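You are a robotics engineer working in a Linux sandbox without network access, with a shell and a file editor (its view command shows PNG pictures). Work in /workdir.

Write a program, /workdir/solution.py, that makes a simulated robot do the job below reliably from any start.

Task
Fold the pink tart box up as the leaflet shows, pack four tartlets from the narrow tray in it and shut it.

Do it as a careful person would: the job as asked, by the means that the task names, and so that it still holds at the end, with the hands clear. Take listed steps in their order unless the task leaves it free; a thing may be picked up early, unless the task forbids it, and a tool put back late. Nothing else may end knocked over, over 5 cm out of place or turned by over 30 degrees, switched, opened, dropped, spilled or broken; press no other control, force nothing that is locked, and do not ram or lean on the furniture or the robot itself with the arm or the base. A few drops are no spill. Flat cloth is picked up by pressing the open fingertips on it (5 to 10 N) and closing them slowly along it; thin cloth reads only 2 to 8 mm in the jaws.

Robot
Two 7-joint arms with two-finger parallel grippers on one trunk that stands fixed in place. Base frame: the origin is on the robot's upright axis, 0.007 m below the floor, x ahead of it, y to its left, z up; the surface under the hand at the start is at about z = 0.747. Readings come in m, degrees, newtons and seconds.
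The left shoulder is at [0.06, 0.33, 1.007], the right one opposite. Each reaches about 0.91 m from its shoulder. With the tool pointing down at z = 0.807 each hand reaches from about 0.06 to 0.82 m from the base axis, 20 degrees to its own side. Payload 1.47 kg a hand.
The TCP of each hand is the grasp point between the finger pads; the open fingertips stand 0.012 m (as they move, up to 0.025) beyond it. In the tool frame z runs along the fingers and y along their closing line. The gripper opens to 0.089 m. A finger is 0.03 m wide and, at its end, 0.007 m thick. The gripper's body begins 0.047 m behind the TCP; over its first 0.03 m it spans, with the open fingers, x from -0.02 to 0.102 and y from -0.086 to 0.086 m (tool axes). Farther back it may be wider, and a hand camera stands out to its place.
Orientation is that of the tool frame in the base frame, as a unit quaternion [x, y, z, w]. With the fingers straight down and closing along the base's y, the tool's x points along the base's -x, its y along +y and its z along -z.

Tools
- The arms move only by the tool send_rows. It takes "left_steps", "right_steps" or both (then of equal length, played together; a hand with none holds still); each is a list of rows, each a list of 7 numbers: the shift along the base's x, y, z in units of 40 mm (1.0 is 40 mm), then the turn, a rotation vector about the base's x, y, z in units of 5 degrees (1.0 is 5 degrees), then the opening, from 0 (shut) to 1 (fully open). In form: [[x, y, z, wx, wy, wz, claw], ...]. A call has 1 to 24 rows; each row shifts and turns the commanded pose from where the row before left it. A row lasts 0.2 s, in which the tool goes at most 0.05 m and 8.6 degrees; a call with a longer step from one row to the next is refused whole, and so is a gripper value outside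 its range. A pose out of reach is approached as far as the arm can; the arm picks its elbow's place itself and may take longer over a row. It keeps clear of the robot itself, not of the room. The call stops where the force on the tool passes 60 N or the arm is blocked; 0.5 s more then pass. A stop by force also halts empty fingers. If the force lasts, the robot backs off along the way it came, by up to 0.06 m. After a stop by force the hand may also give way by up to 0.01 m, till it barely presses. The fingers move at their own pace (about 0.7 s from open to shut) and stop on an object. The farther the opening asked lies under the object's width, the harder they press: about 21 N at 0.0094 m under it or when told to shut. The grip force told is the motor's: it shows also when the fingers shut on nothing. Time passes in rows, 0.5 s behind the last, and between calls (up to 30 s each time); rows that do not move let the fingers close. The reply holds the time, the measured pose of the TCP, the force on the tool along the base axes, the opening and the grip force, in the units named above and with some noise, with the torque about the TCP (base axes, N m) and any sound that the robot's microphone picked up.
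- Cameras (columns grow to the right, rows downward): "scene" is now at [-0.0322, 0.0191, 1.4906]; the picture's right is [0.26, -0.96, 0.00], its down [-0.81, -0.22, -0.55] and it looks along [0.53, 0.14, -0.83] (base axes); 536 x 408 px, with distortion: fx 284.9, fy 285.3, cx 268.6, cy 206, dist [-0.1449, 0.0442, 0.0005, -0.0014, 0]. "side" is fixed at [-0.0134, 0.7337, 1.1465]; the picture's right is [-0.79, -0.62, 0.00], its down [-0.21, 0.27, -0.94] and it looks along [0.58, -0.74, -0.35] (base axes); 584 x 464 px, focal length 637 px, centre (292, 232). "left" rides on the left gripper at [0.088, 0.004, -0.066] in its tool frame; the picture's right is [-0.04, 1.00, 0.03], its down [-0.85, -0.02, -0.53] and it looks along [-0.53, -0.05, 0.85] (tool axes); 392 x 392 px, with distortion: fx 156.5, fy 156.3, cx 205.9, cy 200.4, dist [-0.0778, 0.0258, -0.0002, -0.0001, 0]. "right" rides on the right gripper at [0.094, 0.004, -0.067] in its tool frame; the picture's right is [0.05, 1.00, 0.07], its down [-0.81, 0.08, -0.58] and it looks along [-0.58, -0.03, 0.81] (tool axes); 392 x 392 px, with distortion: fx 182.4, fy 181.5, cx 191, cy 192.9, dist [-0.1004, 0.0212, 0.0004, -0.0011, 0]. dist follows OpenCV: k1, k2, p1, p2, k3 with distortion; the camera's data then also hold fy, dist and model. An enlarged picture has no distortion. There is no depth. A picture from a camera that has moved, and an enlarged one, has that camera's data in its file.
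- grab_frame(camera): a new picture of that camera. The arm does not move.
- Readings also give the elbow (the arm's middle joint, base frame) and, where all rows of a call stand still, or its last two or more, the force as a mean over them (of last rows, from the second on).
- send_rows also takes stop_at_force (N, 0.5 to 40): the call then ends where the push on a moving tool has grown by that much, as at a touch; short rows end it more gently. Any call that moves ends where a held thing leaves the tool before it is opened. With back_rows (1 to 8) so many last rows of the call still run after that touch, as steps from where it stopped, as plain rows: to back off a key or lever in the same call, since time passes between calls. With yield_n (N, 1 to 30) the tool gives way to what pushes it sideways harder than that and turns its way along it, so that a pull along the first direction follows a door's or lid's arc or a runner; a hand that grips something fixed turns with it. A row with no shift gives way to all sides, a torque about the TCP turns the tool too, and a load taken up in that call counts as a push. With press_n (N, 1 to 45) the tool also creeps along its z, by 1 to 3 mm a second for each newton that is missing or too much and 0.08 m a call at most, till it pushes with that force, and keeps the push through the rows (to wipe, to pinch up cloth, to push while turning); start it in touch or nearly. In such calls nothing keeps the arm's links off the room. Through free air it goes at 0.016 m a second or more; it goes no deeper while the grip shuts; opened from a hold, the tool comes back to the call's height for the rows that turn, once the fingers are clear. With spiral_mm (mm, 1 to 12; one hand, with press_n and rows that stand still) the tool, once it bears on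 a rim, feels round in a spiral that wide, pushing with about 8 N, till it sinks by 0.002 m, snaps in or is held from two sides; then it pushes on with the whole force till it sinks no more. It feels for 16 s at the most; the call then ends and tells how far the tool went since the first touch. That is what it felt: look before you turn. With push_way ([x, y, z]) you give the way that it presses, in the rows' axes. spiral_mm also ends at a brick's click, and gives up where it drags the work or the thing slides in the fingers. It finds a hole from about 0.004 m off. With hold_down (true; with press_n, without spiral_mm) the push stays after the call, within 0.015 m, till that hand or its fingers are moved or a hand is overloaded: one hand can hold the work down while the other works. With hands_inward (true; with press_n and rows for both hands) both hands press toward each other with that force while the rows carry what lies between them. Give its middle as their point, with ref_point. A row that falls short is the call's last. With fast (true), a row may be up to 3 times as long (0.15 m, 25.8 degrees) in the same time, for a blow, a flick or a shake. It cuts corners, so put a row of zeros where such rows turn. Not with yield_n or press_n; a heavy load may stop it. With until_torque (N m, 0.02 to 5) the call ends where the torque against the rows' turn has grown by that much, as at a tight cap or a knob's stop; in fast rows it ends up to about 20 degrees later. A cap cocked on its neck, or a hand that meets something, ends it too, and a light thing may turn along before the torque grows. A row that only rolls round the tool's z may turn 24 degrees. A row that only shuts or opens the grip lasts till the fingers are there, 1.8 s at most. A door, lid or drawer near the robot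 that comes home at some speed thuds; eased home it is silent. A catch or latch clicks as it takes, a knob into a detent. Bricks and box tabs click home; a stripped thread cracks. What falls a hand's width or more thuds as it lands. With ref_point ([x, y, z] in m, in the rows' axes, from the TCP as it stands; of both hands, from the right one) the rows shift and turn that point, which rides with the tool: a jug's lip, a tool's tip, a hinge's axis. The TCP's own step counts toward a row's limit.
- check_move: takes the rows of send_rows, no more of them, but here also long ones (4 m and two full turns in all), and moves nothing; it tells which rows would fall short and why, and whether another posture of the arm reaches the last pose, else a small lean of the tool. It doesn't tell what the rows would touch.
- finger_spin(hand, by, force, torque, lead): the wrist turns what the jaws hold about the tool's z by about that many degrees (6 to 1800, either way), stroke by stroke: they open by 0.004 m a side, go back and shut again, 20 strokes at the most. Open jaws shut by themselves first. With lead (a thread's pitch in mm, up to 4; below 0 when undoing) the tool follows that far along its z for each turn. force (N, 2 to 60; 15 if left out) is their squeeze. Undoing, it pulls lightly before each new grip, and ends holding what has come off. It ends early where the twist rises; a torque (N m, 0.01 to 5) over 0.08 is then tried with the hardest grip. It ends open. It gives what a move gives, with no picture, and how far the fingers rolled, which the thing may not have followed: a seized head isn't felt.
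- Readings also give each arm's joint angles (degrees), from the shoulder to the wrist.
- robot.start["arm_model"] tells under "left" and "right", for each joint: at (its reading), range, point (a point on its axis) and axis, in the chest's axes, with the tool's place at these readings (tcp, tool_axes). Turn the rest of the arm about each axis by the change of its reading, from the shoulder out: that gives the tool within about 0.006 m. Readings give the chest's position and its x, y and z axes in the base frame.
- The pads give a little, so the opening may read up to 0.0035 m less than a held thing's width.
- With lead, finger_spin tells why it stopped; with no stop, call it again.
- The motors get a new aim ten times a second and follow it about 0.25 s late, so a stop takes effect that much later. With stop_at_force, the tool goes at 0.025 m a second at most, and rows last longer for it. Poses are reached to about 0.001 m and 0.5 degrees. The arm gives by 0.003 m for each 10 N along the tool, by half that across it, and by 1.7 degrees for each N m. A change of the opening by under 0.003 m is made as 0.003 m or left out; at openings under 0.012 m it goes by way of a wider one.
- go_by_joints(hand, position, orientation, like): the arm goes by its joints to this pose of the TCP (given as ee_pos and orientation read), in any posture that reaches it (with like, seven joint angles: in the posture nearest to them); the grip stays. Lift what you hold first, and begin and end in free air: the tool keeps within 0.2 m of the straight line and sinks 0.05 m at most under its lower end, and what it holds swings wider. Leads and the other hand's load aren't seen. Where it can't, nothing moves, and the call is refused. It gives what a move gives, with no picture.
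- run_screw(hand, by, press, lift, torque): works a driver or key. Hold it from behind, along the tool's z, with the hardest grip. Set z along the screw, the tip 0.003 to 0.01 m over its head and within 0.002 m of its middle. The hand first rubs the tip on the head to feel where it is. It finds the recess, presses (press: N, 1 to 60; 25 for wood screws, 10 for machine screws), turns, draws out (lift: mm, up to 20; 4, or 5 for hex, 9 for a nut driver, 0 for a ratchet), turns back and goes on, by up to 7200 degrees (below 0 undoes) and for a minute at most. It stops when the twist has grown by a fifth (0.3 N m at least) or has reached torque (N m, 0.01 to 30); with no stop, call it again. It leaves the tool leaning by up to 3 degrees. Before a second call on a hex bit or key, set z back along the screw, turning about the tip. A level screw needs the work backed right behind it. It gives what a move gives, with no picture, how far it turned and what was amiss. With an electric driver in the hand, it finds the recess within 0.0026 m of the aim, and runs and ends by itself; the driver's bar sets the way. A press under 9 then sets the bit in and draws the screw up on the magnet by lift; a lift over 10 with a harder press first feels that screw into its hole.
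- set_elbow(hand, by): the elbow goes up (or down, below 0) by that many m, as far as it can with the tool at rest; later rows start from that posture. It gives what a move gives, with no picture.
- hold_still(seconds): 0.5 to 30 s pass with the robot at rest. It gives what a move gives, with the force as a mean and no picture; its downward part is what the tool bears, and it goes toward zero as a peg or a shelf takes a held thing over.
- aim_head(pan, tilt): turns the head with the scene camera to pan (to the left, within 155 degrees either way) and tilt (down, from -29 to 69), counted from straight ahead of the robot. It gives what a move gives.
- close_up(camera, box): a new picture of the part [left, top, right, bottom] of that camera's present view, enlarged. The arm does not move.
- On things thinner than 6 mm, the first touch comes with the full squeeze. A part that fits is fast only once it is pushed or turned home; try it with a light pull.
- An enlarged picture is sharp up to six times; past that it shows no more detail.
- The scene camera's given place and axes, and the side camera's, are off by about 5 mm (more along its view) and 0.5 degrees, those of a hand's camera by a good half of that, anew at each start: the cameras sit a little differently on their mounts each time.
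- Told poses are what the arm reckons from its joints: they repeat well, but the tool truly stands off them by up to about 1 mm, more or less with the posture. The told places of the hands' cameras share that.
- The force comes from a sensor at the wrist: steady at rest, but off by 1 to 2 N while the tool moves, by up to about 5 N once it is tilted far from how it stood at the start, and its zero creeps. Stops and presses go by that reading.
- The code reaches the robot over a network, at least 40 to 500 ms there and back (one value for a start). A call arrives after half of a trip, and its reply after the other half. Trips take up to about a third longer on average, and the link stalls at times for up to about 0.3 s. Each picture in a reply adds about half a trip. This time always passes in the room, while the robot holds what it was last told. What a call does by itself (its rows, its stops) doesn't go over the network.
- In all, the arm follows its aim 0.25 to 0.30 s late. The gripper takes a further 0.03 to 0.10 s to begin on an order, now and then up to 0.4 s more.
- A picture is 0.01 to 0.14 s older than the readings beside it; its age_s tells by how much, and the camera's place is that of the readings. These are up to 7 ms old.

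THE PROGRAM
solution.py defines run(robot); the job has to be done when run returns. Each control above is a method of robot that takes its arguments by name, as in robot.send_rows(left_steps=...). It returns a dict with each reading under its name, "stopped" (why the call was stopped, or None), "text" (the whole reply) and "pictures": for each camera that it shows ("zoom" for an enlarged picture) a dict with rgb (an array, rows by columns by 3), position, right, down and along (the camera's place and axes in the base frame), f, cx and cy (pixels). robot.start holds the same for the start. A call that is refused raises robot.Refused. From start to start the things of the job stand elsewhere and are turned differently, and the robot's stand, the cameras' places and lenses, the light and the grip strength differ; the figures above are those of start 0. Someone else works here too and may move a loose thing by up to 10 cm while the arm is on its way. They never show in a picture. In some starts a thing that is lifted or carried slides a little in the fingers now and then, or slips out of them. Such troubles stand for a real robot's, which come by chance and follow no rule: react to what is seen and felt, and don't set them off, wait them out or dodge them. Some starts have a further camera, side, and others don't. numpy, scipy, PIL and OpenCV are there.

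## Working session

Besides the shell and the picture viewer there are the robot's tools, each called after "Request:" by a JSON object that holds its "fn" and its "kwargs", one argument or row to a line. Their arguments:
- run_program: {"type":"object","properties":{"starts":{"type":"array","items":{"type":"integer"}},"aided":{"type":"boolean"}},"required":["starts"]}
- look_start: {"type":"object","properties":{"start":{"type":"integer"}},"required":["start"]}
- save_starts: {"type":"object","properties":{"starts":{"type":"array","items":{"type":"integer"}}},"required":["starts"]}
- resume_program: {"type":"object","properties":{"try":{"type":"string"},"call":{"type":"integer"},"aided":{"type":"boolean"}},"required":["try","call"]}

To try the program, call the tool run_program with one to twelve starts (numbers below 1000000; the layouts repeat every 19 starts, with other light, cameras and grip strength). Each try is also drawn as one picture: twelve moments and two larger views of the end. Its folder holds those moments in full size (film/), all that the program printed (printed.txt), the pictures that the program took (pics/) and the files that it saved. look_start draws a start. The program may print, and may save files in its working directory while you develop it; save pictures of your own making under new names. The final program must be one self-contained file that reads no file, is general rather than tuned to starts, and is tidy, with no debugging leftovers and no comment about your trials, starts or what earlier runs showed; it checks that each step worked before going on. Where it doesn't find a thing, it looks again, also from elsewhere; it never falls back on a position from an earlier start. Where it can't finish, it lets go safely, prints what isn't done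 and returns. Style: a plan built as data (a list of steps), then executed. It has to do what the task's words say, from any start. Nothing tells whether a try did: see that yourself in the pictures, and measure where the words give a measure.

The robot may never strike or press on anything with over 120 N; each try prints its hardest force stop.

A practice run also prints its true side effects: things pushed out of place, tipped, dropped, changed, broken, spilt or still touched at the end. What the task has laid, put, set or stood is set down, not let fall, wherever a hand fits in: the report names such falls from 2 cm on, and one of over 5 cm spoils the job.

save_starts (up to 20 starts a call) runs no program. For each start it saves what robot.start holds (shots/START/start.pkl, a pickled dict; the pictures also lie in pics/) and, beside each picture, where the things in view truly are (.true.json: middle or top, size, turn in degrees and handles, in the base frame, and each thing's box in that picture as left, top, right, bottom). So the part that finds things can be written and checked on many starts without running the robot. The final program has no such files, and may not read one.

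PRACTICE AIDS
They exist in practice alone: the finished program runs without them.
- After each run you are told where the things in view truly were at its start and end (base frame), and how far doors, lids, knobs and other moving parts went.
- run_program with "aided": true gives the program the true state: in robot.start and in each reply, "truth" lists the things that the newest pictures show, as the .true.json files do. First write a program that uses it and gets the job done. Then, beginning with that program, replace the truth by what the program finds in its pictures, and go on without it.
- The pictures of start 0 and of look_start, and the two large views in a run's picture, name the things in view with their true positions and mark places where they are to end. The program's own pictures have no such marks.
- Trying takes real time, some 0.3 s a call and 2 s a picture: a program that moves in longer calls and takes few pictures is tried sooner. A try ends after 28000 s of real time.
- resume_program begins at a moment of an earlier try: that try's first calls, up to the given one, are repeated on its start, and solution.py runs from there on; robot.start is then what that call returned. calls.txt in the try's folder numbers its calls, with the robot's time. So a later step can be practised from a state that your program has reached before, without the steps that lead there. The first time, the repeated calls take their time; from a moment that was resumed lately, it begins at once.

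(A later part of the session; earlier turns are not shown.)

Request:
{"fn": "run_program", "kwargs": {
  "starts": [0],
  "aided": true
}}

```text
start 0: the program ran to its end; ended at 5 s after 9 calls; force stops 0; side effects: none; picture: runs/002_start0/film.png
truly, at the start (base frame, m): pink tart box middle [0.437, -0.048, 0.748], turned -161.0 degrees; tartlet middle [0.451, 0.305, 0.762], turned 161.0 degrees; pink tart box inside top [0.437, -0.049, 0.749], turned -161.0 degrees; tartlet middle [0.525, 0.272, 0.762], turned -20.0 degrees; tartlet middle [0.379, 0.278, 0.762], turned 145.0 degrees; tartlet middle [0.593, 0.288, 0.762], turned 19.0 degrees; pump barrel middle [0.347, 0.425, 0.771], turned -139.0 degrees; pink tart box left side middle [0.544, -0.011, 0.748], turned to -0.0 degrees (shut 90.0, open 0.0); pink tart box front wall middle [0.399, 0.062, 0.748], turned to -0.0 degrees (shut 90.0, open 0.0); seal ring middle [0.29, 0.365, 0.751], turned -45.0 degrees; pink tart box left front ear middle [0.506, 0.099, 0.748], turned to -0.0 degrees (shut 90.0, open 0.0); plunger spring middle [0.455, 0.381, 0.759], turned -77.0 degrees; pink tart box wall top middle [0.389, 0.09, 0.748], turned to -0.0 degrees (shut 90.0, open 0.0); narrow tray middle [0.492, 0.284, 0.751], turned -95.0 degrees; pink tart box inner wall middle [0.38, 0.118, 0.748], turned to -0.0 degrees (shut 90.0, open 0.0); pink tart box right side middle [0.33, -0.085, 0.748], turned to -0.0 degrees (shut 90.0, open 0.0)
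truly, at the end (base frame, m): pink tart box middle [0.437, -0.048, 0.748], turned -161.0 degrees; tartlet middle [0.451, 0.305, 0.762], turned 161.0 degrees; pink tart box inside top [0.437, -0.049, 0.749], turned -161.0 degrees; tartlet middle [0.525, 0.272, 0.762], turned -20.0 degrees; tartlet middle [0.379, 0.278, 0.762], turned 145.0 degrees; tartlet middle [0.593, 0.288, 0.762], turned 19.0 degrees; pink tart box right lid wing middle [0.415, -0.303, 0.748], turned to 0.0 degrees (shut 90.0, open 0.0); pump barrel middle [0.347, 0.425, 0.771], turned -139.0 degrees; seal ring middle [0.29, 0.365, 0.751], turned -45.0 degrees; plunger spring middle [0.455, 0.381, 0.759], turned -77.0 degrees; pink tart box right back ear middle [0.368, -0.194, 0.748], turned to 0.0 degrees (shut 90.0, open 0.0); narrow tray middle [0.492, 0.284, 0.751], turned -95.0 degrees; pink tart box lid middle [0.512, -0.265, 0.748], turned to 0.0 degrees (shut 90.0, open 0.0); pink tart box inner wall middle [0.38, 0.118, 0.748], turned to -0.0 degrees (shut 90.0, open 0.0); pink tart box lid flap middle [0.547, -0.368, 0.748], turned to 0.0 degrees (shut 90.0, open 0.0); pump plunger middle [0.542, 0.444, 0.804], turned -82.0 degrees
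truly, parts that move: pink tart box left side turns from 90 (shut) to 0 (open) degrees: -0 at the start, -0 to -0 on the way, -0 at the end; pink tart box front wall turns from 90 (shut) to 0 (open) degrees: -0 at the start, -0 to -0 on the way, -0 at the end; pink tart box left front ear turns from 90 (shut) to 0 (open) degrees: -0 at the start, -0 to -0 on the way, -0 at the end; pink tart box wall top turns from 90 (shut) to 0 (open) degrees: -0 at the start, -0 to -0 on the way, -0 at the end; pink tart box inner wall turns from 90 (shut) to 0 (open) degrees: -0 at the start, -0 to -0 on the way, -0 at the end; pink tart box right side turns from 90 (shut) to 0 (open) degrees: -0 at the start, -0 to -0 on the way, -0 at the end; pink tart box right lid wing turns from 90 (shut) to 0 (open) degrees: 0 at the start, 0 to 0 on the way, 0 at the end; pink tart box right back ear turns from 90 (shut) to 0 (open) degrees: 0 at the start, 0 to 0 on the way, 0 at the end
'name': 'tartlet', 'centre': [0.451, 0.305, 0.762], 'size': [0.049, 0.05, 0.022], 'yaw': 161.0, 'tilt': 0, 'foot_top_z': [0.751, 0.773]}
{'name': 'pink tart box inside', 'top': [0.437, -0.049, 0.749], 'size': [0.146, 0.146], 'yaw': -161.0}
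{'name': 'tartlet', 'centre': [0.525, 0.272, 0.762], 'size': [0.049, 0.05, 0.022], 'yaw': -20.0, 'tilt': 0, 'foot_top_z': [0.751, 0.773]}
{'name': 'tartlet', 'centre': [0.379, 0.278, 0.762], 'size': [0.049, 0.05, 0.022], 'yaw': 145.0, 'tilt': 0, 'foot_top_z': [0.751, 0.773]}
{'name': 'tartlet', 'centre': [0.593, 0.288, 0.762], 'size': [0.049, 0.05, 0.022], 'yaw': 19.0, 'tilt': 0, 'foot_top_z': [0.751, 0.773]}
{'name': 'pink tart box right lid wing', 'centre': [0.415, -0.303, 0.748], 'handles': [[0.403, -0.321, 0.748]], 'moves': 'turns', 'axis': [-0.33, 0.95, 0.0], 'pivot': [0.434, -0.292, 0.748], 'now': 0.0, 'shut_open': [90.0, 0.0]}
{'name': 'pump barrel', 'centre': [0.347, 0.425, 0.771], 'size': [0.032, 0.032, 0.049], 'yaw': -139.0, 'tilt': 0, 'foot_top_z': [0.747, 0.796]}
{'name': 'seal ring', 'centre': [0.29, 0.365, 0.751], 'size': [0.036, 0.036, 0.008], 'yaw': -45.0, 'tilt': 0, 'foot_top_z': [0.747, 0.754]}
{'name': 'plunger spring', 'centre': [0.455, 0.381, 0.759], 'size': [0.022, 0.021, 0.024], 'yaw': -77.0, 'tilt': 0, 'foot_top_z': [0.747, 0.771]}
{'name': 'pink tart box right back ear', 'centre': [0.368, -0.194, 0.748], 'handles': [[0.38, -0.214, 0.748]], 'moves': 'turns', 'axis': [-0.95, -0.33, 0.0], 'pivot': [0.358, -0.167, 0.748], 'now': 0.0, 'shut_open': [90.0, 0.0]}
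{'name': 'narrow tray', 'centre': [0.492, 0.284, 0.751], 'size': [0.089, 0.319, 0.008], 'yaw': -95.0, 'tilt': 0, 'foot_top_z': [0.747, 0.754]}
{'name': 'pink tart box lid', 'centre': [0.512, -0.265, 0.748], 'moves': 'turns', 'axis': [-0.95, -0.33, 0.0], 'pivot': [0.484, -0.184, 0.748], 'now': 0.0, 'shut_open': [90.0, 0.0]}
{'name': 'pink tart box inner wall', 'centre': [0.38, 0.118, 0.748], 'handles': [[0.374, 0.135, 0.748]], 'moves': 'turns', 'axis': [0.95, 0.33, 0.0], 'pivot': [0.389, 0.092, 0.748], 'now': -0.0, 'shut_open': [90.0, 0.0]}
{'name': 'pink tart box lid flap', 'centre': [0.547, -0.368, 0.748], 'handles': [[0.553, -0.383, 0.748]], 'moves': 'turns', 'axis': [-0.95, -0.33, 0.0], 'pivot': [0.54, -0.346, 0.748], 'now': 0.0, 'shut_open': [90.0, 0.0]}
{'name': 'pump plunger', 'centre': [0.542, 0.444, 0.804], 'size': [0.023, 0.023, 0.105], 'yaw': -82.0, 'tilt': 0, 'foot_top_z': [0.751, 0.857]}
5.25 times; it has an f, cx and cy of its own
```

```bash
cd /workdir && ls -R runs/002_start0 | head -60; head -50 runs/002_start0/printed.txt | cut -c1-1500; cat runs/002_start0/calls.txt
```

```text
runs/002_start0:
calls.txt
film
film.png
pics
printed.txt
solution.py

runs/002_start0/film:
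00_0s.png
01_0s.png
02_0s.png
03_4s.png
04_4s.png
05_4s.png
06_4s.png
07_4s.png
08_4s.png
09_5s.png
10_5s.png
11_5s.png

runs/002_start0/pics:
000_left.json
000_left.png
000_right.json
000_right.png
000_scene.json
000_scene.png
000_side.json
000_side.png
003_scene.json
003_scene.png
004_zoom.json
004_zoom.png
005_zoom.json
005_zoom.png
006_zoom.json
006_zoom.png
007_zoom.json
007_zoom.png
008_zoom.json
008_zoom.png
009_zoom.json
009_zoom.png
t: 2.4
left_ee_pos: [0.363, 0.2872, 1.0877]
left_orientation: [0.0, 1.0, 0.0, 0.0]
left_ft_force: [-0.3, 0.1, 0.0]
left_wrist_torque: [-0.01, -0.04, -0.01]
left_gripper_width: 0.0887
left_finger_force: 0.1
left_joint angles: [77.2, -52.9, -40.4, 124.7, -31.5, 99.0, -135.5]
left_elbow: [0.0468, 0.5421, 1.2161]
right_ee_pos: [0.3672, -0.3227, 1.0839]
right_orientation: [0.001, 1.0, 0.001, 0.001]
right_ft_force: [-0.1, 0.0, 0.1]
right_wrist_torque: [0.02, -0.02, 0.0]
right_gripper_width: 0.0887
right_finger_force: 0.1
right_joint angles: [17.7, -34.2, -11.5, 127.7, -6.4, 85.8, -171.3]
right_elbow: [-0.0529, -0.3771, 1.278]
right joints allow a turn about the tool's z of: [360.0, -80.0]
chest position: [-0.0001, 0.0001, 1.007]
chest axes: [[1.0, -0.0001, 0.0], [0.0001, 1.0, 0.0], [0.0, 0.0, 1.0]]
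head pan, tilt: [15.3, 56.6]
{'stopped': None, 't': 2.4, 'left_ee_pos': [0.363, 0.2872, 1.0877], 'left_orientation': [0.0, 1.0, 0.0, 0.0], 'left_ft_force': [-0.3, 0.1, 0.0], 'left_wrist_torque': [-0.01, -0.04, -0.01], 'left_gripper_width': 0.0887, 'left_finger_force': 0.1, 'left_joint angles': [77.2, -52.9, -40.4, 124.7, -31.5, 99.0, -135.5], 'left_elbow': [0.0468, 0.5421, 1.2161], 'right_ee_pos': [0.3672, -0.3227, 1.0839], 'right_orientation': [0.001, 1.0, 0.001, 0.001], 'right_ft_force': [-0.1, 0.0, 0.1], 'right_wrist_torque': [0.02, -0.02, 0.0], 'right_gripper_width': 0.0887, 'right_finger_force': 0.1, 'right_joint angles': [17.7, -34.2, -11.5, 127.7, -6.4, 85.8, -171.3], 'right_elbow': [-0.0529, -0.3771, 1.278], "right joints allow a turn about the tool's z of": [360.0, -80.0], 'chest position': [-0.0001, 0.0001, 1.007], 'chest axes': [[1.0, -0.0001, 0.0], [0.0001, 1.0, 0.0], [0.0, 0.0, 1.0]], 'head pan, tilt': [15.3, 56.6], 'truth': [{'name': 'pink tart box', 'centre': [0.437, -0.048, 0.748], 'size': [0.172, 0.179, 0.002], 'yaw': -161.0, 'tilt': 0, 'foot_top_z': [0.747, 0.749]}, {'name': 'tartlet', 'centre': [0.451, 0.305, 0.762], 'size': [0.049, 0.05, 0.022], 'yaw': 161.0, 'tilt': 0, 'foot_top_z': [0.751, 0.773]}, {'name': 'pink tart box inside', 'top': [0.437, -0.049, 0.749], 'size': [0.146, 0.146], 'yaw': -161.0}, {'name': 'tartlet', 'centre': [0.525, 0.272, 0.762], 'size': [0.049, 0.05, 0.022], 'yaw': -20.0, 'tilt': 0, 'foot_top_z': [0.751, 0.773]}, {'name': 'tartlet', 'centre': [0.379, 0.278, 0
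[]
{'name': 'pink tart box', 'centre': [0.437, -0.048, 0.748], 'size': [0.172, 0.179, 0.002], 'yaw': -161.0, 'tilt': 0, 'foot_top_z': [0.747, 0.749]}
{'name': 'tartlet', 'centre': [0.451, 0.305, 0.762], 'size': [0.049, 0.05, 0.022], 'yaw': 161.0, 'tilt': 0, 'foot_top_z': [0.751, 0.773]}
{'name': 'pink tart box inside', 'top': [0.437, -0.049, 0.749], 'size': [0.146, 0.146], 'yaw': -161.0}
{'name': 'tartlet', 'centre': [0.525, 0.272, 0.762], 'size': [0.049, 0.05, 0.022], 'yaw': -20.0, 'tilt': 0, 'foot_top_z': [0.751, 0.773]}
{'name': 'tartlet', 'centre': [0.379, 0.278, 0.762], 'size': [0.049, 0.05, 0.022], 'yaw': 145.0, 'tilt': 0, 'foot_top_z': [0.751, 0.773]}
{'name': 'tartlet', 'centre': [0.593, 0.288, 0.762], 'size': [0.049, 0.05, 0.022], 'yaw': 19.0, 'tilt': 0, 'foot_top_z': [0.751, 0.773]}
{'name': 'pink tart box right lid wing', 'centre': [0.415, -0.303, 0.748], 'handles': [[0.403, -0.321, 0.748]], 'moves': 'turns', 'axis': [-0.33, 0.95, 0.0], 'pivot': [0.434, -0.292, 0.748], 'now': 0.0, 'shut_open': [90.0, 0.0]}
{'name': 'pump barrel', 'centre': [0.347, 0.425, 0.771], 'size': [0.032, 0.032, 0.049], 'yaw': -139.0, 'tilt': 0, 'foot_top_z': [0.747, 0.796]}
{'name': 'seal ring', 'centre': [0.29, 0.365, 0.751], 'size': [0.036, 0.036, 0.008], 'yaw': -45.0, 'tilt': 0, 'foot_top_z': [0.747, 0.754]}
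{'name': 'plunger spring', 'centre': [0.455, 0.381, 0.759], 'size': [0.022, 0.021, 0.024], 'yaw': -77.0, 'tilt': 0, 'foot_top_z': [0.747, 0.771]}
{'name': 'pink tart box right back ear', 'centre': [0.368, -0.194, 0.748], 'handles': [[0.38, -0.214, 0.748]], 'moves': 'turns', 'axis': [-0.95, -0.33, 0.0], 'pivot': [0.358, -0.167, 0.748], 'now': 0.0, 'shut_open': [90.0, 0.0]}
{'name': 'narrow tray', 'centre': [0.492, 0.284, 0.751], 'size': [0.089, 0.319, 0.008], 'yaw': -95.0, 'tilt': 0, 'foot_top_z': [0.747, 0.754]}
{'name': 'pink tart box lid', 'centre': [0.512, -0.265, 0.748], 'moves': 'turns', 'axis': [-0.95, -0.33, 0.0], 'pivot': [0.484, -0.184, 0.748], 'now': 0.0, 'shut_open': [90.0, 0.0]}
{'name': 'pink tart box inner wall', 'centre': [0.38, 0.118, 0.748], 'handles': [[0.374, 0.135, 0.748]], 'moves': 'turns', 'axis': [0.95, 0.33, 0.0], 'pivot': [0.389, 0.092, 0.748], 'now': -0.0, 'shut_open': [90.0, 0.0]}
{'name': 'pink tart box lid flap', 'centre': [0.547, -0.368, 0.748], 'handles': [[0.553, -0.383, 0.748]], 'moves': 'turns', 'axis': [-0.95, -0.33, 0.0], 'pivot': [0.54, -0.346, 0.748], 'now': 0.0, 'shut_open': [90.0, 0.0]}
{'name': 'pump plunger', 'centre': [0.542, 0.444, 0.804], 'size': [0.023, 0.023, 0.105], 'yaw': -82.0, 'tilt': 0, 'foot_top_z': [0.751, 0.857]}
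5.25 times; it has an f, cx and cy of its own
1 2.4 s send_rows
2 3.7 s aim_head
3 3.9 s grab_frame
4 4.1 s close_up
5 4.3 s close_up
6 4.5 s close_up
7 4.8 s close_up
8 5.0 s close_up
9 5.3 s close_up
```

View /workdir/runs/002_start0/film.png

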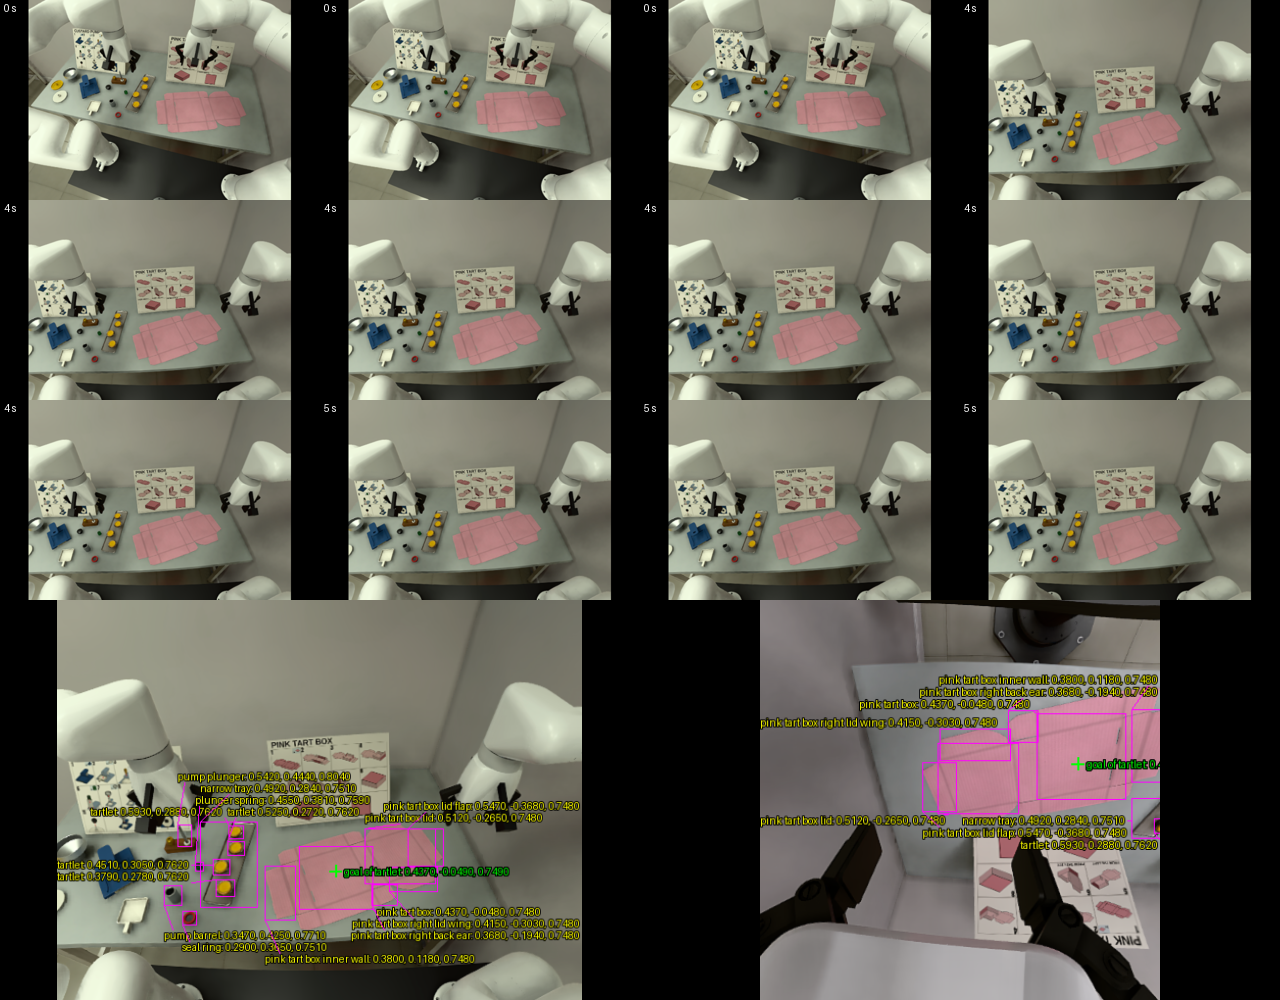

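```bash
cd /workdir && cat > solution.py <<'E'
import numpy as np
from PIL import Image
def run(robot):
    r=robot.send_rows(right_steps=[[-0.3,-1,0,0,0,0,1]]*8)
    r=robot.aim_head(pan=0,tilt=45)
    r=robot.close_up(camera='scene',box=[210,132,345,232])
    for b in ([212,140,282,205],[275,136,345,201]):
        r=robot.close_up(camera='scene',box=b)
    for b in ([100,100,215,170],[195,80,290,150],[130,150,240,225],[215,125,310,200]):
        r=robot.close_up(camera='side',box=b)
    r=robot.aim_head(pan=-12,tilt=58)
    r=robot.close_up(camera='scene',box=[150,120,390,290])
    r=robot.close_up(camera='scene',box=[160,150,280,280])
    r=robot.close_up(camera='scene',box=[260,130,380,260])
    r=robot.close_up(camera='side',box=[240,190,490,380])
E
```

```text
(no output)
```

Request:
{"fn": "run_program", "kwargs": {
  "starts": [0],
  "aided": true
}}

```text
start 0: the program ran to its end; ended at 8 s after 14 calls; force stops 0; side effects: none; picture: runs/003_start0/film.png
truly, at the start (base frame, m): pink tart box middle [0.437, -0.048, 0.748], turned -161.0 degrees; tartlet middle [0.451, 0.305, 0.762], turned 161.0 degrees; pink tart box inside top [0.437, -0.049, 0.749], turned -161.0 degrees; tartlet middle [0.525, 0.272, 0.762], turned -20.0 degrees; tartlet middle [0.379, 0.278, 0.762], turned 145.0 degrees; tartlet middle [0.593, 0.288, 0.762], turned 19.0 degrees; pump barrel middle [0.347, 0.425, 0.771], turned -139.0 degrees; pink tart box left side middle [0.544, -0.011, 0.748], turned to -0.0 degrees (shut 90.0, open 0.0); pink tart box front wall middle [0.399, 0.062, 0.748], turned to -0.0 degrees (shut 90.0, open 0.0); seal ring middle [0.29, 0.365, 0.751], turned -45.0 degrees; pink tart box left front ear middle [0.506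, 0.099, 0.748], turned to -0.0 degrees (shut 90.0, open 0.0); plunger spring middle [0.455, 0.381, 0.759], turned -77.0 degrees; pink tart box wall top middle [0.389, 0.09, 0.748], turned to -0.0 degrees (shut 90.0, open 0.0); narrow tray middle [0.492, 0.284, 0.751], turned -95.0 degrees; pink tart box inner wall middle [0.38, 0.118, 0.748], turned to -0.0 degrees (shut 90.0, open 0.0); pink tart box right side middle [0.33, -0.085, 0.748], turned to -0.0 degrees (shut 90.0, open 0.0)
truly, at the end (base frame, m): pink tart box middle [0.437, -0.048, 0.748], turned -161.0 degrees; tartlet middle [0.451, 0.305, 0.762], turned 161.0 degrees; pink tart box inside top [0.437, -0.049, 0.749], turned -161.0 degrees; tartlet middle [0.525, 0.272, 0.762], turned -20.0 degrees; tartlet middle [0.379, 0.278, 0.762], turned 145.0 degrees; tartlet middle [0.593, 0.288, 0.762], turned 19.0 degrees; pink tart box right lid wing middle [0.415, -0.303, 0.748], turned to 0.0 degrees (shut 90.0, open 0.0); pump barrel middle [0.347, 0.425, 0.771], turned -139.0 degrees; seal ring middle [0.29, 0.365, 0.751], turned -45.0 degrees; plunger spring middle [0.455, 0.381, 0.759], turned -77.0 degrees; pink tart box right back ear middle [0.368, -0.194, 0.748], turned to 0.0 degrees (shut 90.0, open 0.0); narrow tray middle [0.492, 0.284, 0.751], turned -95.0 degrees; pink tart box lid middle [0.512, -0.265, 0.748], turned to 0.0 degrees (shut 90.0, open 0.0); pink tart box inner wall middle [0.38, 0.118, 0.748], turned to -0.0 degrees (shut 90.0, open 0.0); pink tart box lid flap middle [0.547, -0.368, 0.748], turned to 0.0 degrees (shut 90.0, open 0.0); pump plunger middle [0.542, 0.444, 0.804], turned -82.0 degrees
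truly, parts that move: pink tart box left side turns from 90 (shut) to 0 (open) degrees: -0 at the start, -0 to -0 on the way, -0 at the end; pink tart box front wall turns from 90 (shut) to 0 (open) degrees: -0 at the start, -0 to -0 on the way, -0 at the end; pink tart box left front ear turns from 90 (shut) to 0 (open) degrees: -0 at the start, -0 to -0 on the way, -0 at the end; pink tart box wall top turns from 90 (shut) to 0 (open) degrees: -0 at the start, -0 to -0 on the way, -0 at the end; pink tart box inner wall turns from 90 (shut) to 0 (open) degrees: -0 at the start, -0 to -0 on the way, -0 at the end; pink tart box right side turns from 90 (shut) to 0 (open) degrees: -0 at the start, -0 to -0 on the way, -0 at the end; pink tart box right lid wing turns from 90 (shut) to 0 (open) degrees: 0 at the start, 0 to 0 on the way, 0 at the end; pink tart box right back ear turns from 90 (shut) to 0 (open) degrees: 0 at the start, 0 to 0 on the way, 0 at the end
```

```bash
cd /workdir && cat > mont.py <<'E'
import sys
from PIL import Image, ImageDraw
def mont(files,out,cols=3,h=None):
    ims=[Image.open(f).convert('RGB') for f in files]
    if h: ims=[i.resize((int(i.width*h/i.height),h),Image.LANCZOS) for i in ims]
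    W=max(i.width for i in ims);H=max(i.height for i in ims)
    im=Image.new('RGB',(W*min(cols,len(ims)),H*((len(ims)+cols-1)//cols)))
    for k,i in enumerate(ims):
        ImageDraw.Draw(i).text((3,3),files[k].split('/')[-1][:-4],fill='yellow')
        im.paste(i,(W*(k%cols),H*(k//cols)))
    im.save(out); print(im.size)
if __name__=='__main__':
    mont(sys.argv[4:],sys.argv[1],int(sys.argv[2]),int(sys.argv[3]))
E
P=runs/003_start0/pics; python3 mont.py v/a.png 2 0 $P/00[6789]_zoom.png;python3 mont.py v/b.png 3 0 $P/00[345]_zoom.png; python3 mont.py v/c.png 2 0 $P/01[1234]_zoom.png
```

```text
(1168, 928)
(1608, 408)
(1072, 816)
```

View /workdir/v/a.png

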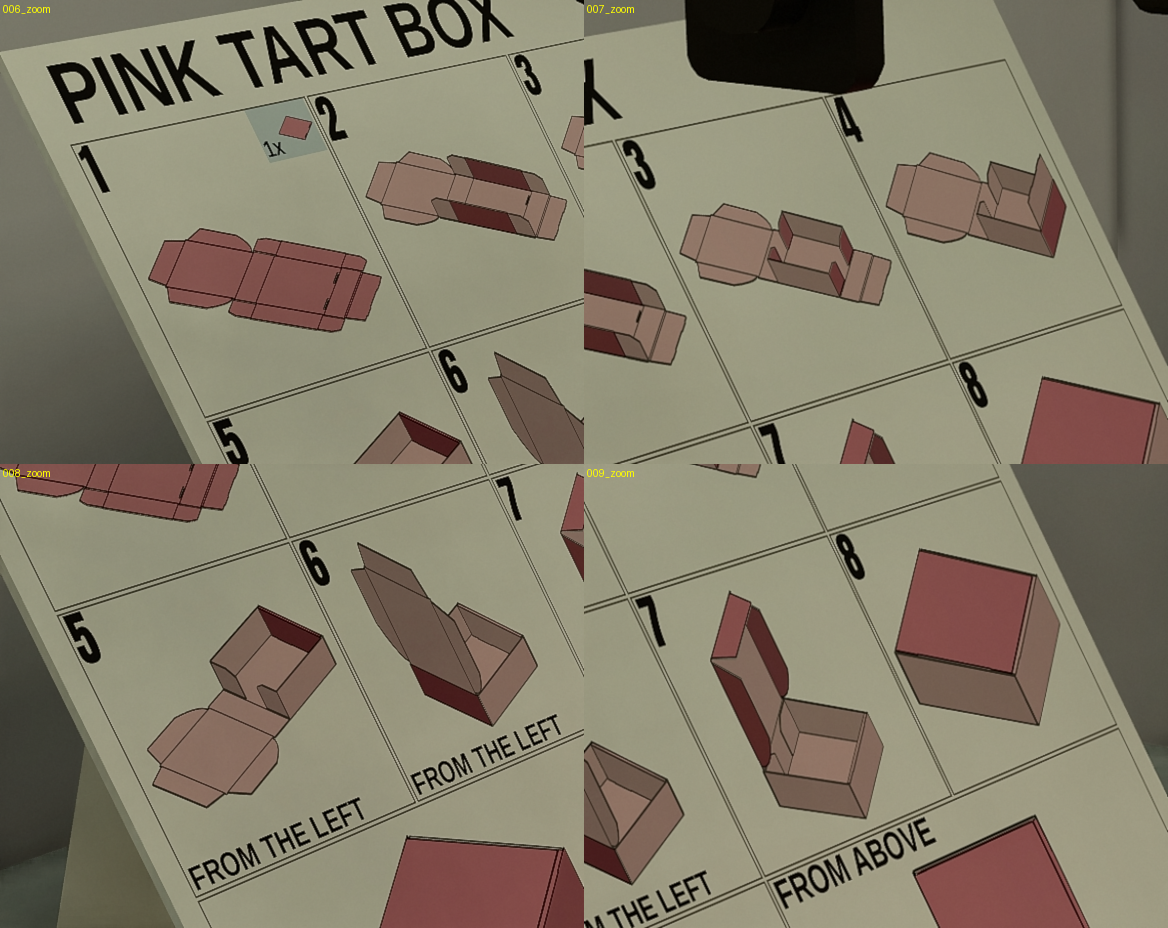

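View /workdir/v/b.png

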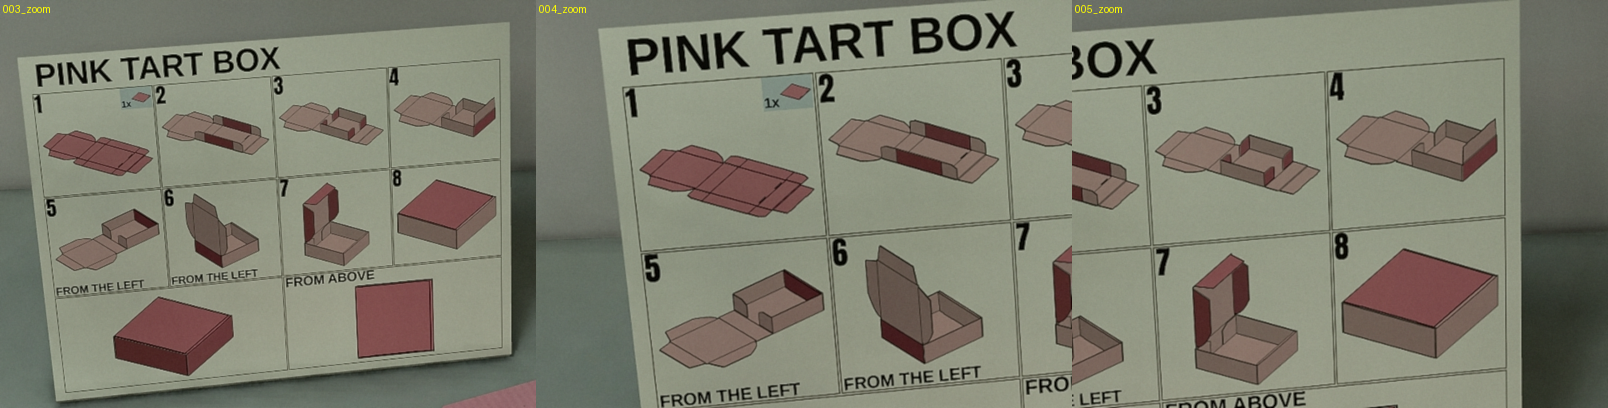

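View /workdir/v/c.png

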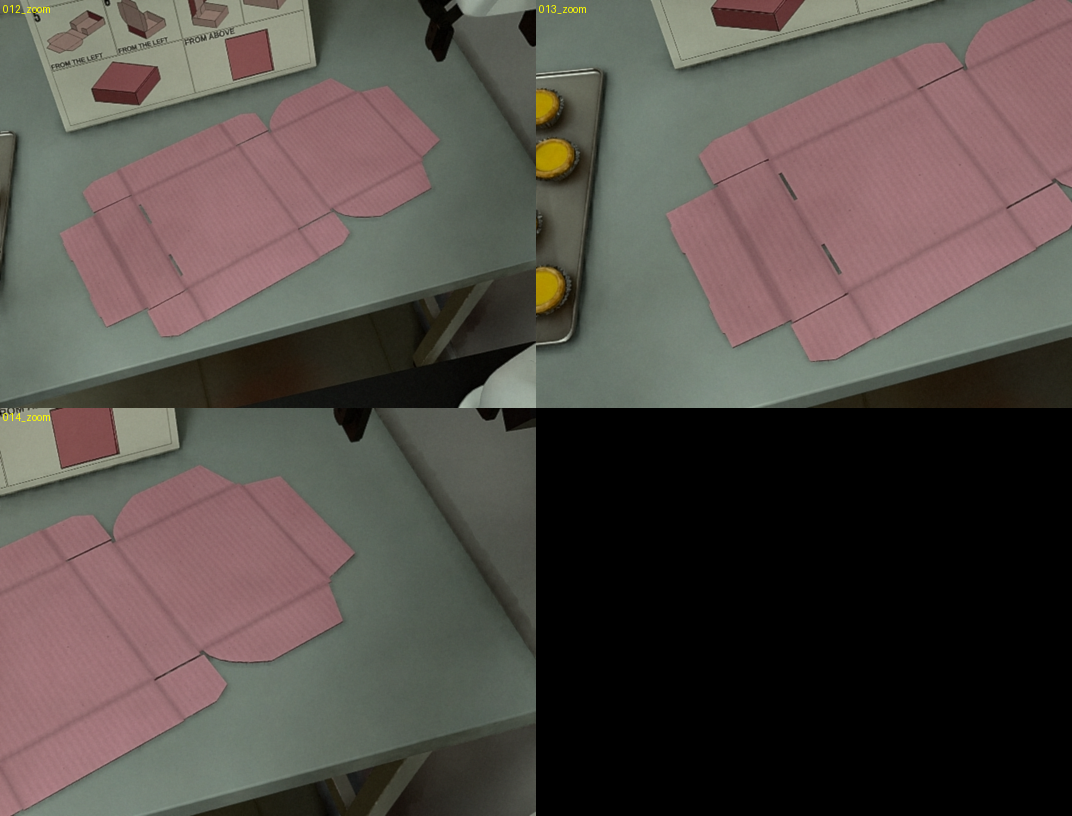

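```bash
cd /workdir && python3 -m pip list 2>/dev/null | head -40; which gcc g++ cc; mkdir -p dev && cat > dev/lib0.py <<'E'
import numpy as np, cv2, time
from scipy.spatial.transform import Rotation as Rot
from PIL import Image
np.set_printoptions(precision=4,suppress=True,linewidth=200)
A=lambda *a: np.array(a,float)
UP=A(0,0,1)
def unit(v): v=np.asarray(v,float); return v/np.linalg.norm(v)
def rot(axis,deg): return Rot.from_rotvec(unit(axis)*np.radians(deg)).as_matrix()
def frame(z,x):
    z=unit(z); x=unit(x-z*np.dot(x,z)); return np.column_stack([x,np.cross(z,x),z])
class Bot:
    def __init__(s,robot):
        s.r=robot; s.last=robot.start
        s.grip={h:min(1,robot.start[h+'_gripper_width']/0.0887) for h in('left','right')}
        for h in s.grip:
            if s.grip[h]<0.04: s.grip[h]=0
        s.cmd={h:s.pose(h) for h in('left','right')}
    def pose(s,h): return np.array(s.last[h+'_ee_pos']),Rot.from_quat(s.last[h+'_orientation']).as_matrix()
    def f(s,h): return np.array(s.last[h+'_ft_force'])
    def take(s,r):
        s.last=r
        if r.get('stopped'): print('STOP',r['stopped'])
        for k in r:
            if 'sound' in k or 'hear' in k: print('SOUND',r[k])
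        return r
    def rows(s,h,path,v=0.04,w=8,grip=None,base=None):
        p,R=base or s.cmd[h]; rows=[]
        if grip is not None: s.grip[h]=grip
        for q,Q in path:
            if Q is None: Q=R
            d=q-p; rv=Rot.from_matrix(Q@R.T).as_rotvec(degrees=True)
            n=int(max(1,np.ceil(np.linalg.norm(d)/v-1e-6),np.ceil(np.linalg.norm(rv)/w-1e-6)))
            rows+=[[*map(float,d/n/0.04),*map(float,rv/n/5),float(s.grip[h])]]*n
            p,R=q,Q
        s.cmd[h]=(p,R)
        return rows
    def path(s,h,path,v=0.04,w=8,grip=None,**kw):
        rows=s.rows(h,path,v,w,grip)
        for i in range(0,len(rows),24):
            r=s.take(s.r.send_rows(**{h+'_steps':rows[i:i+24]},**kw))
            if r['stopped']:
                s.cmd[h]=s.pose(h); break
        return r
    def go(s,h,p,R=None,**kw): return s.path(h,[(np.array(p,float),R)],**kw)
    def sync(s,h): s.cmd[h]=s.pose(h)
    def zoom(s,cam,p,rad,name=None):
        if cam not in s.__dict__.setdefault('cams',{}) :
            s.cams[cam]=s.r.start.get('pictures',{}).get(cam) or s.r.grab_frame(camera=cam)['pictures'][cam]
        c=s.cams[cam]; u,v=project(c,p); d=np.linalg.norm(p-c['position']); k=rad/d*c['f']; H,W=c['rgb'].shape[:2]
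        r=s.r.close_up(camera=cam,box=[int(max(0,u-k*W/H)),int(max(0,v-k)),int(min(W,u+k*W/H)),int(min(H,v+k))])
        s.seen=r
        if name: Image.fromarray(r['pictures']['zoom']['rgb']).save(name+'.png')
        return r
def project(c,P):
    P=np.asarray(P,float); d=P-c['position']
    z=d@c['along']; x=d@c['right']/z; y=d@c['down']/z
    if c.get('dist') is not None:
        k1,k2,p1,p2,k3=c['dist']; r2=x*x+y*y; g=1+k1*r2+k2*r2*r2+k3*r2**3
        x,y=x*g+2*p1*x*y+p2*(r2+2*x*x),y*g+p1*(r2+2*y*y)+2*p2*x*y
    return np.stack([c['cx']+c['f']*x,c['cy']+c.get('fy',c['f'])*y],-1)
def angles(r):
    o={t['name'][14:]:t['now'] for t in r.get('truth',[]) if 'now' in t}
    b=[t for t in r.get('truth',[]) if t['name']=='pink tart box']
    return o,[(t['centre'],t['yaw'],t['tilt']) for t in b]
def boxframe(r):
    b=[t for t in r['truth'] if t['name']=='pink tart box'][0]
    return A(*b['centre'][:2],b['foot_top_z'][0]),rot(UP,b['yaw'])
E
cat > dev/e1.py <<'E'
def run(robot):
    b=Bot(robot)
    c=robot.start['pictures']['side']
    p=A(0.33,0.25,1.05)
    view=unit((p-c['position'])*A(1,1,0))
    R=frame(-UP,view)
    R=frame(-UP,-view)
    b.go('left',p,R)
    for g in (1,0.55,0.15,0):
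        b.go('left',p,R,grip=g); print(g,b.last['left_gripper_width'],b.last['left_finger_force'],b.pose('left')[0])
        b.zoom('side',p+A(0,0,0.06),0.11,f'g_a{g}')
        if g in(0,1): b.zoom('side',p+A(0,0,0.005),0.04,f'g_z{g}')
    R=rot(UP,90)@R
    b.go('left',p,R)
    b.zoom('side',p+A(0,0,0.08),0.13,f'g_b')
    b.zoom('side',p+A(0,0,0.005),0.04,f'g_zb')
E
cat dev/lib0.py dev/e1.py > solution.py
```

```text
which: no gcc in (/usr/local/sbin:/usr/local/bin:/usr/sbin:/usr/bin:/sbin:/bin)
which: no g++ in (/usr/local/sbin:/usr/local/bin:/usr/sbin:/usr/bin:/sbin:/bin)
which: no cc in (/usr/local/sbin:/usr/local/bin:/usr/sbin:/usr/bin:/sbin:/bin)
```

Request:
{"fn": "run_program", "kwargs": {
  "starts": [0],
  "aided": true
}}

```text
start 0: the program ran to its end; ended at 12 s after 14 calls; force stops 0; side effects: none; picture: runs/004_start0/film.png
truly, at the start (base frame, m): pink tart box middle [0.437, -0.048, 0.748], turned -161.0 degrees; tartlet middle [0.451, 0.305, 0.762], turned 161.0 degrees; pink tart box inside top [0.437, -0.049, 0.749], turned -161.0 degrees; tartlet middle [0.525, 0.272, 0.762], turned -20.0 degrees; tartlet middle [0.379, 0.278, 0.762], turned 145.0 degrees; tartlet middle [0.593, 0.288, 0.762], turned 19.0 degrees; pump barrel middle [0.347, 0.425, 0.771], turned -139.0 degrees; pink tart box left side middle [0.544, -0.011, 0.748], turned to -0.0 degrees (shut 90.0, open 0.0); pink tart box front wall middle [0.399, 0.062, 0.748], turned to -0.0 degrees (shut 90.0, open 0.0); seal ring middle [0.29, 0.365, 0.751], turned -45.0 degrees; pink tart box left front ear middle [0.506, 0.099, 0.748], turned to -0.0 degrees (shut 90.0, open 0.0); plunger spring middle [0.455, 0.381, 0.759], turned -77.0 degrees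; pink tart box wall top middle [0.389, 0.09, 0.748], turned to -0.0 degrees (shut 90.0, open 0.0); narrow tray middle [0.492, 0.284, 0.751], turned -95.0 degrees; pink tart box inner wall middle [0.38, 0.118, 0.748], turned to -0.0 degrees (shut 90.0, open 0.0); pink tart box right side middle [0.33, -0.085, 0.748], turned to -0.0 degrees (shut 90.0, open 0.0)
truly, at the end (base frame, m): pink tart box middle [0.437, -0.048, 0.748], turned -161.0 degrees; tartlet middle [0.451, 0.305, 0.762], turned 161.0 degrees; pink tart box inside top [0.437, -0.049, 0.749], turned -161.0 degrees; tartlet middle [0.525, 0.272, 0.762], turned -20.0 degrees; tartlet middle [0.379, 0.278, 0.762], turned 145.0 degrees; tartlet middle [0.593, 0.288, 0.762], turned 19.0 degrees; seal ring middle [0.29, 0.365, 0.751], turned -45.0 degrees; pump barrel middle [0.347, 0.425, 0.771], turned -139.0 degrees; pink tart box inner wall middle [0.38, 0.118, 0.748], turned to -0.0 degrees (shut 90.0, open 0.0); plunger spring middle [0.455, 0.381, 0.759], turned -77.0 degrees; narrow tray middle [0.492, 0.284, 0.751], turned -95.0 degrees; pink tart box left side middle [0.544, -0.011, 0.748], turned to -0.0 degrees (shut 90.0, open 0.0); pink tart box wall top middle [0.389, 0.09, 0.748], turned to -0.0 degrees (shut 90.0, open 0.0); pink tart box front wall middle [0.399, 0.062, 0.748], turned to -0.0 degrees (shut 90.0, open 0.0); pink tart box left front ear middle [0.506, 0.099, 0.748], turned to -0.0 degrees (shut 90.0, open 0.0); pink tart box right side middle [0.33, -0.085, 0.748], turned to -0.0 degrees (shut 90.0, open 0.0)
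truly, parts that move: pink tart box left side turns from 90 (shut) to 0 (open) degrees: -0 at the start, -0 to -0 on the way, -0 at the end; pink tart box front wall turns from 90 (shut) to 0 (open) degrees: -0 at the start, -0 to -0 on the way, -0 at the end; pink tart box left front ear turns from 90 (shut) to 0 (open) degrees: -0 at the start, -0 to -0 on the way, -0 at the end; pink tart box wall top turns from 90 (shut) to 0 (open) degrees: -0 at the start, -0 to -0 on the way, -0 at the end; pink tart box inner wall turns from 90 (shut) to 0 (open) degrees: -0 at the start, -0 to -0 on the way, -0 at the end; pink tart box right side turns from 90 (shut) to 0 (open) degrees: -0 at the start, -0 to -0 on the way, -0 at the end
1 0.0887 0.2 [0.3298 0.2507 1.0502]
0.55 0.0488 0.1 [0.3298 0.2507 1.0502]
0.15 0.0128 0.0 [0.3298 0.2507 1.0502]
0 0.0 16.5 [0.3301 0.2499 1.0501]
```

```bash
cd /workdir && ls runs/004_start0; python3 mont.py v/a.png 3 0 runs/004_start0/g_*.png; cat runs/004_start0/pics/004_zoom.json
```

```text
calls.txt
film
film.png
g_a0.15.png
g_a0.55.png
g_a0.png
g_a1.png
g_b.png
g_z0.png
g_z1.png
g_zb.png
pics
printed.txt
solution.py
(1752, 1392)
{"position": [-0.0134, 0.7337, 1.1465], "right": [-0.7872, -0.6167, 0.0], "down": [-0.213, 0.2719, -0.9384], "along": [0.5787, -0.7387, -0.3455], "f": 3479.0, "cx": 131.0, "cy": 938.8, "age_s": 0.023}
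```

View /workdir/v/a.png

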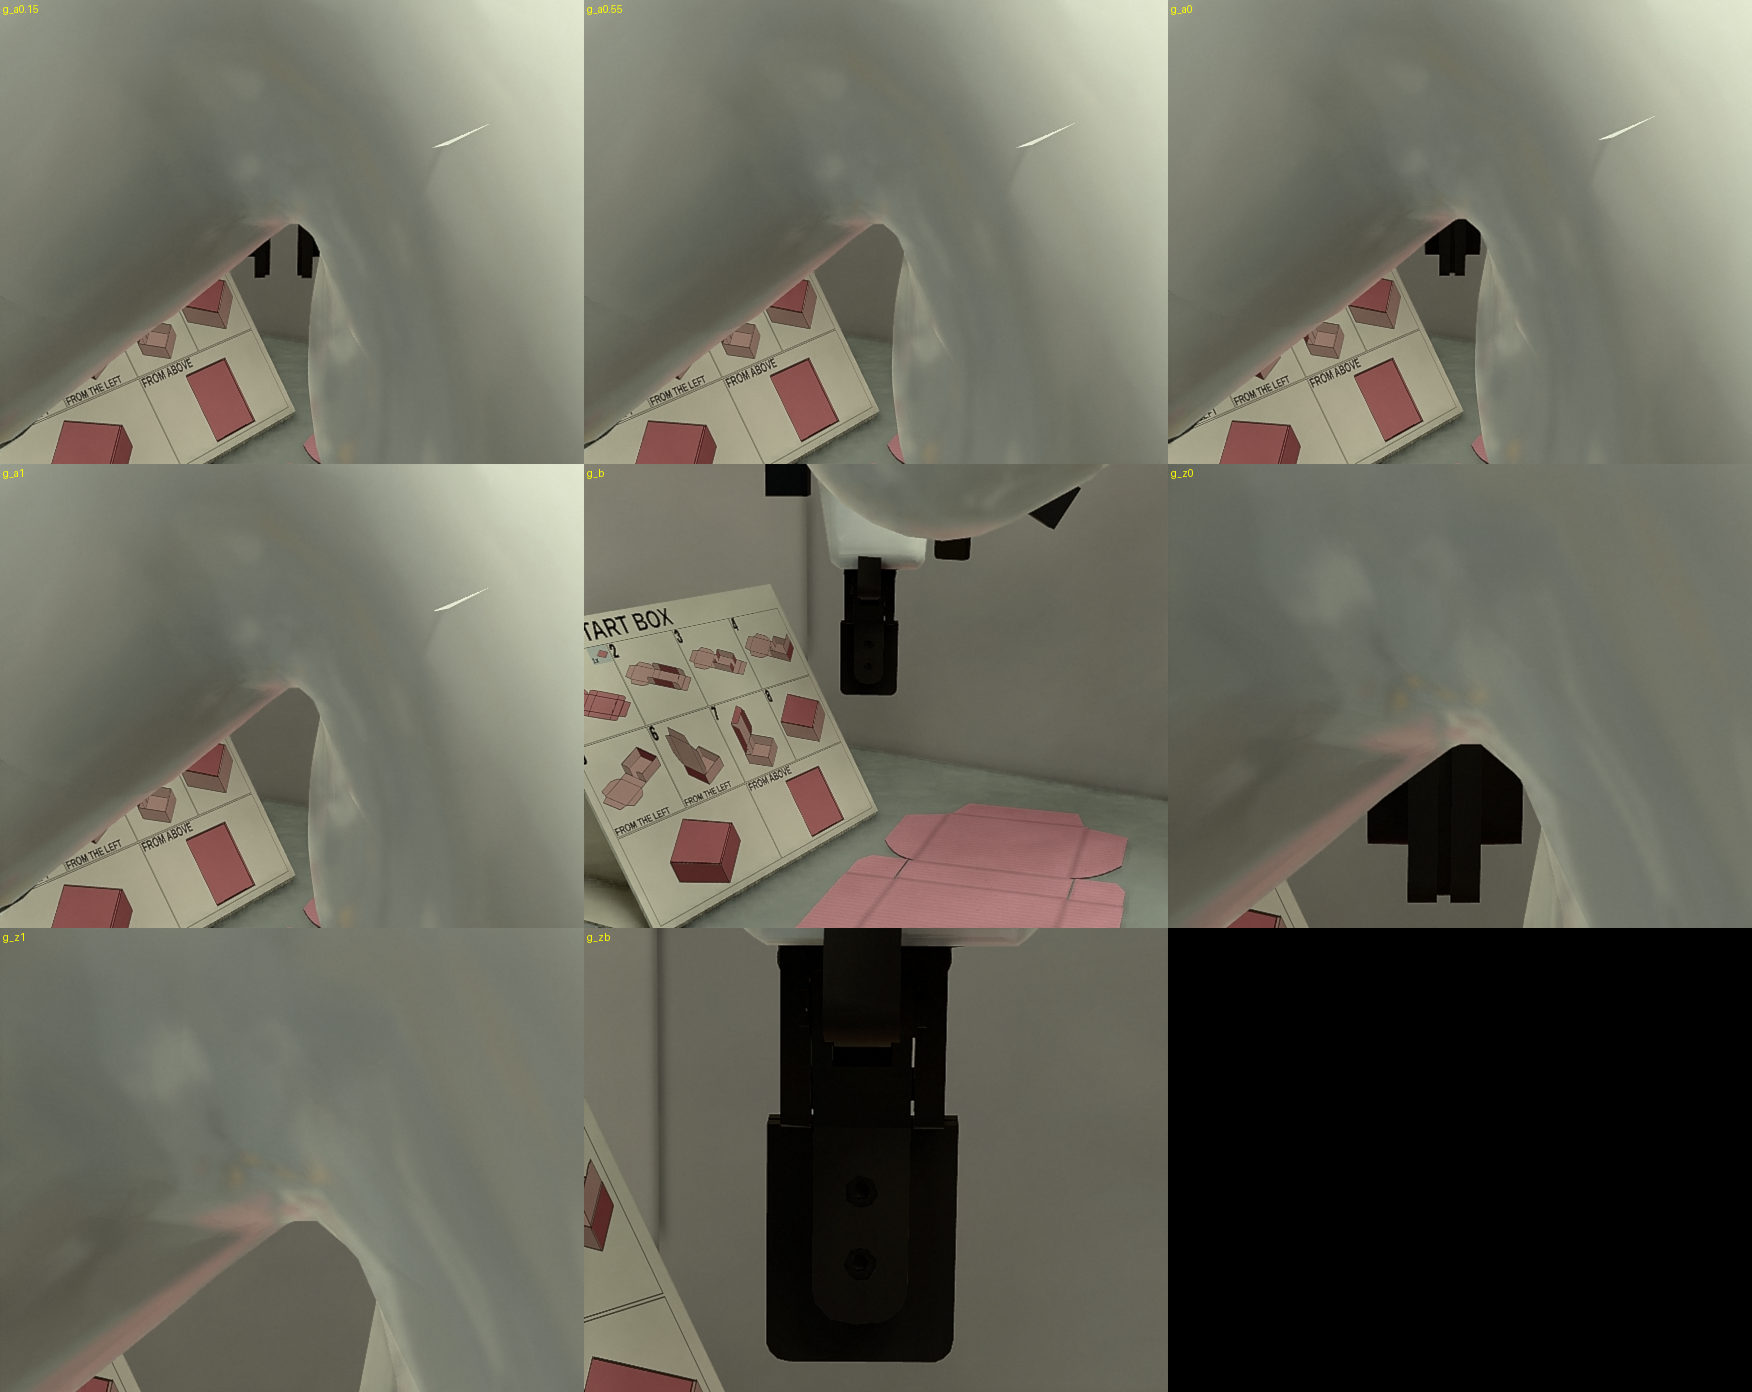

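```bash
cd /workdir && cat > dev/e1.py <<'E'
def ortho(b,p,ea,eb,rad,name,off=0):
    r=b.zoom('side',p+eb*off,rad*1.1); c=r['pictures']['zoom']
    n=500; g=(np.arange(n)+.5)/n*2*rad-rad
    P=p+g[None,:,None]*ea+(off-g)[:,None,None]*eb
    uv=project(c,P).astype(np.float32)
    im=cv2.remap(c['rgb'],uv[...,0]-.5,uv[...,1]-.5,cv2.INTER_LINEAR)
    im=(255*(im/255.)**0.5).astype(np.uint8)
    st=10 if rad<0.06 else 20
    for k in range(-300,300,st):
        x=int((k/1000+rad)/2/rad*n); y=int((off+rad-k/1000)/2/rad*n)
        if 0<=x<n: im[::3,x]=(255,0,0); cv2.putText(im,str(k),(x,10),0,0.3,(255,255,0))
        if 0<=y<n: im[y,::3]=(255,0,0); cv2.putText(im,str(-k),(0,y),0,0.3,(255,255,0))
    Image.fromarray(im).save(name+'.png')
def run(robot):
    b=Bot(robot)
    c=robot.start['pictures']['side']
    b.go('left',A(0.5,0.55,1.15))
    p=A(0.45,0.1,0.9); h='right'
    view=unit((p-c['position']))
    up=unit(UP-view*view[2])
    R=frame(-up,-view)
    b.go(h,p,R)
    for g in (1,0.55,0):
        b.go(h,p,R,grip=g); robot.hold_still(seconds=0.5); print(g,b.last[h+'_gripper_width'],b.last[h+'_finger_force'],b.pose(h)[0])
        ortho(b,p,R[:,1],up,0.11,f'g_a{g}',0.07)
        if g in(0,): ortho(b,p,R[:,1],up,0.04,f'g_z{g}',0.01)
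    R=rot(up,90)@R
    b.go(h,p,R)
    ortho(b,p,R[:,0],up,0.15,f'g_b',0.11)
    ortho(b,p,R[:,0],up,0.04,f'g_zb',0.01)
E
cat dev/lib0.py dev/e1.py > solution.py
```

```text
(no output)
```

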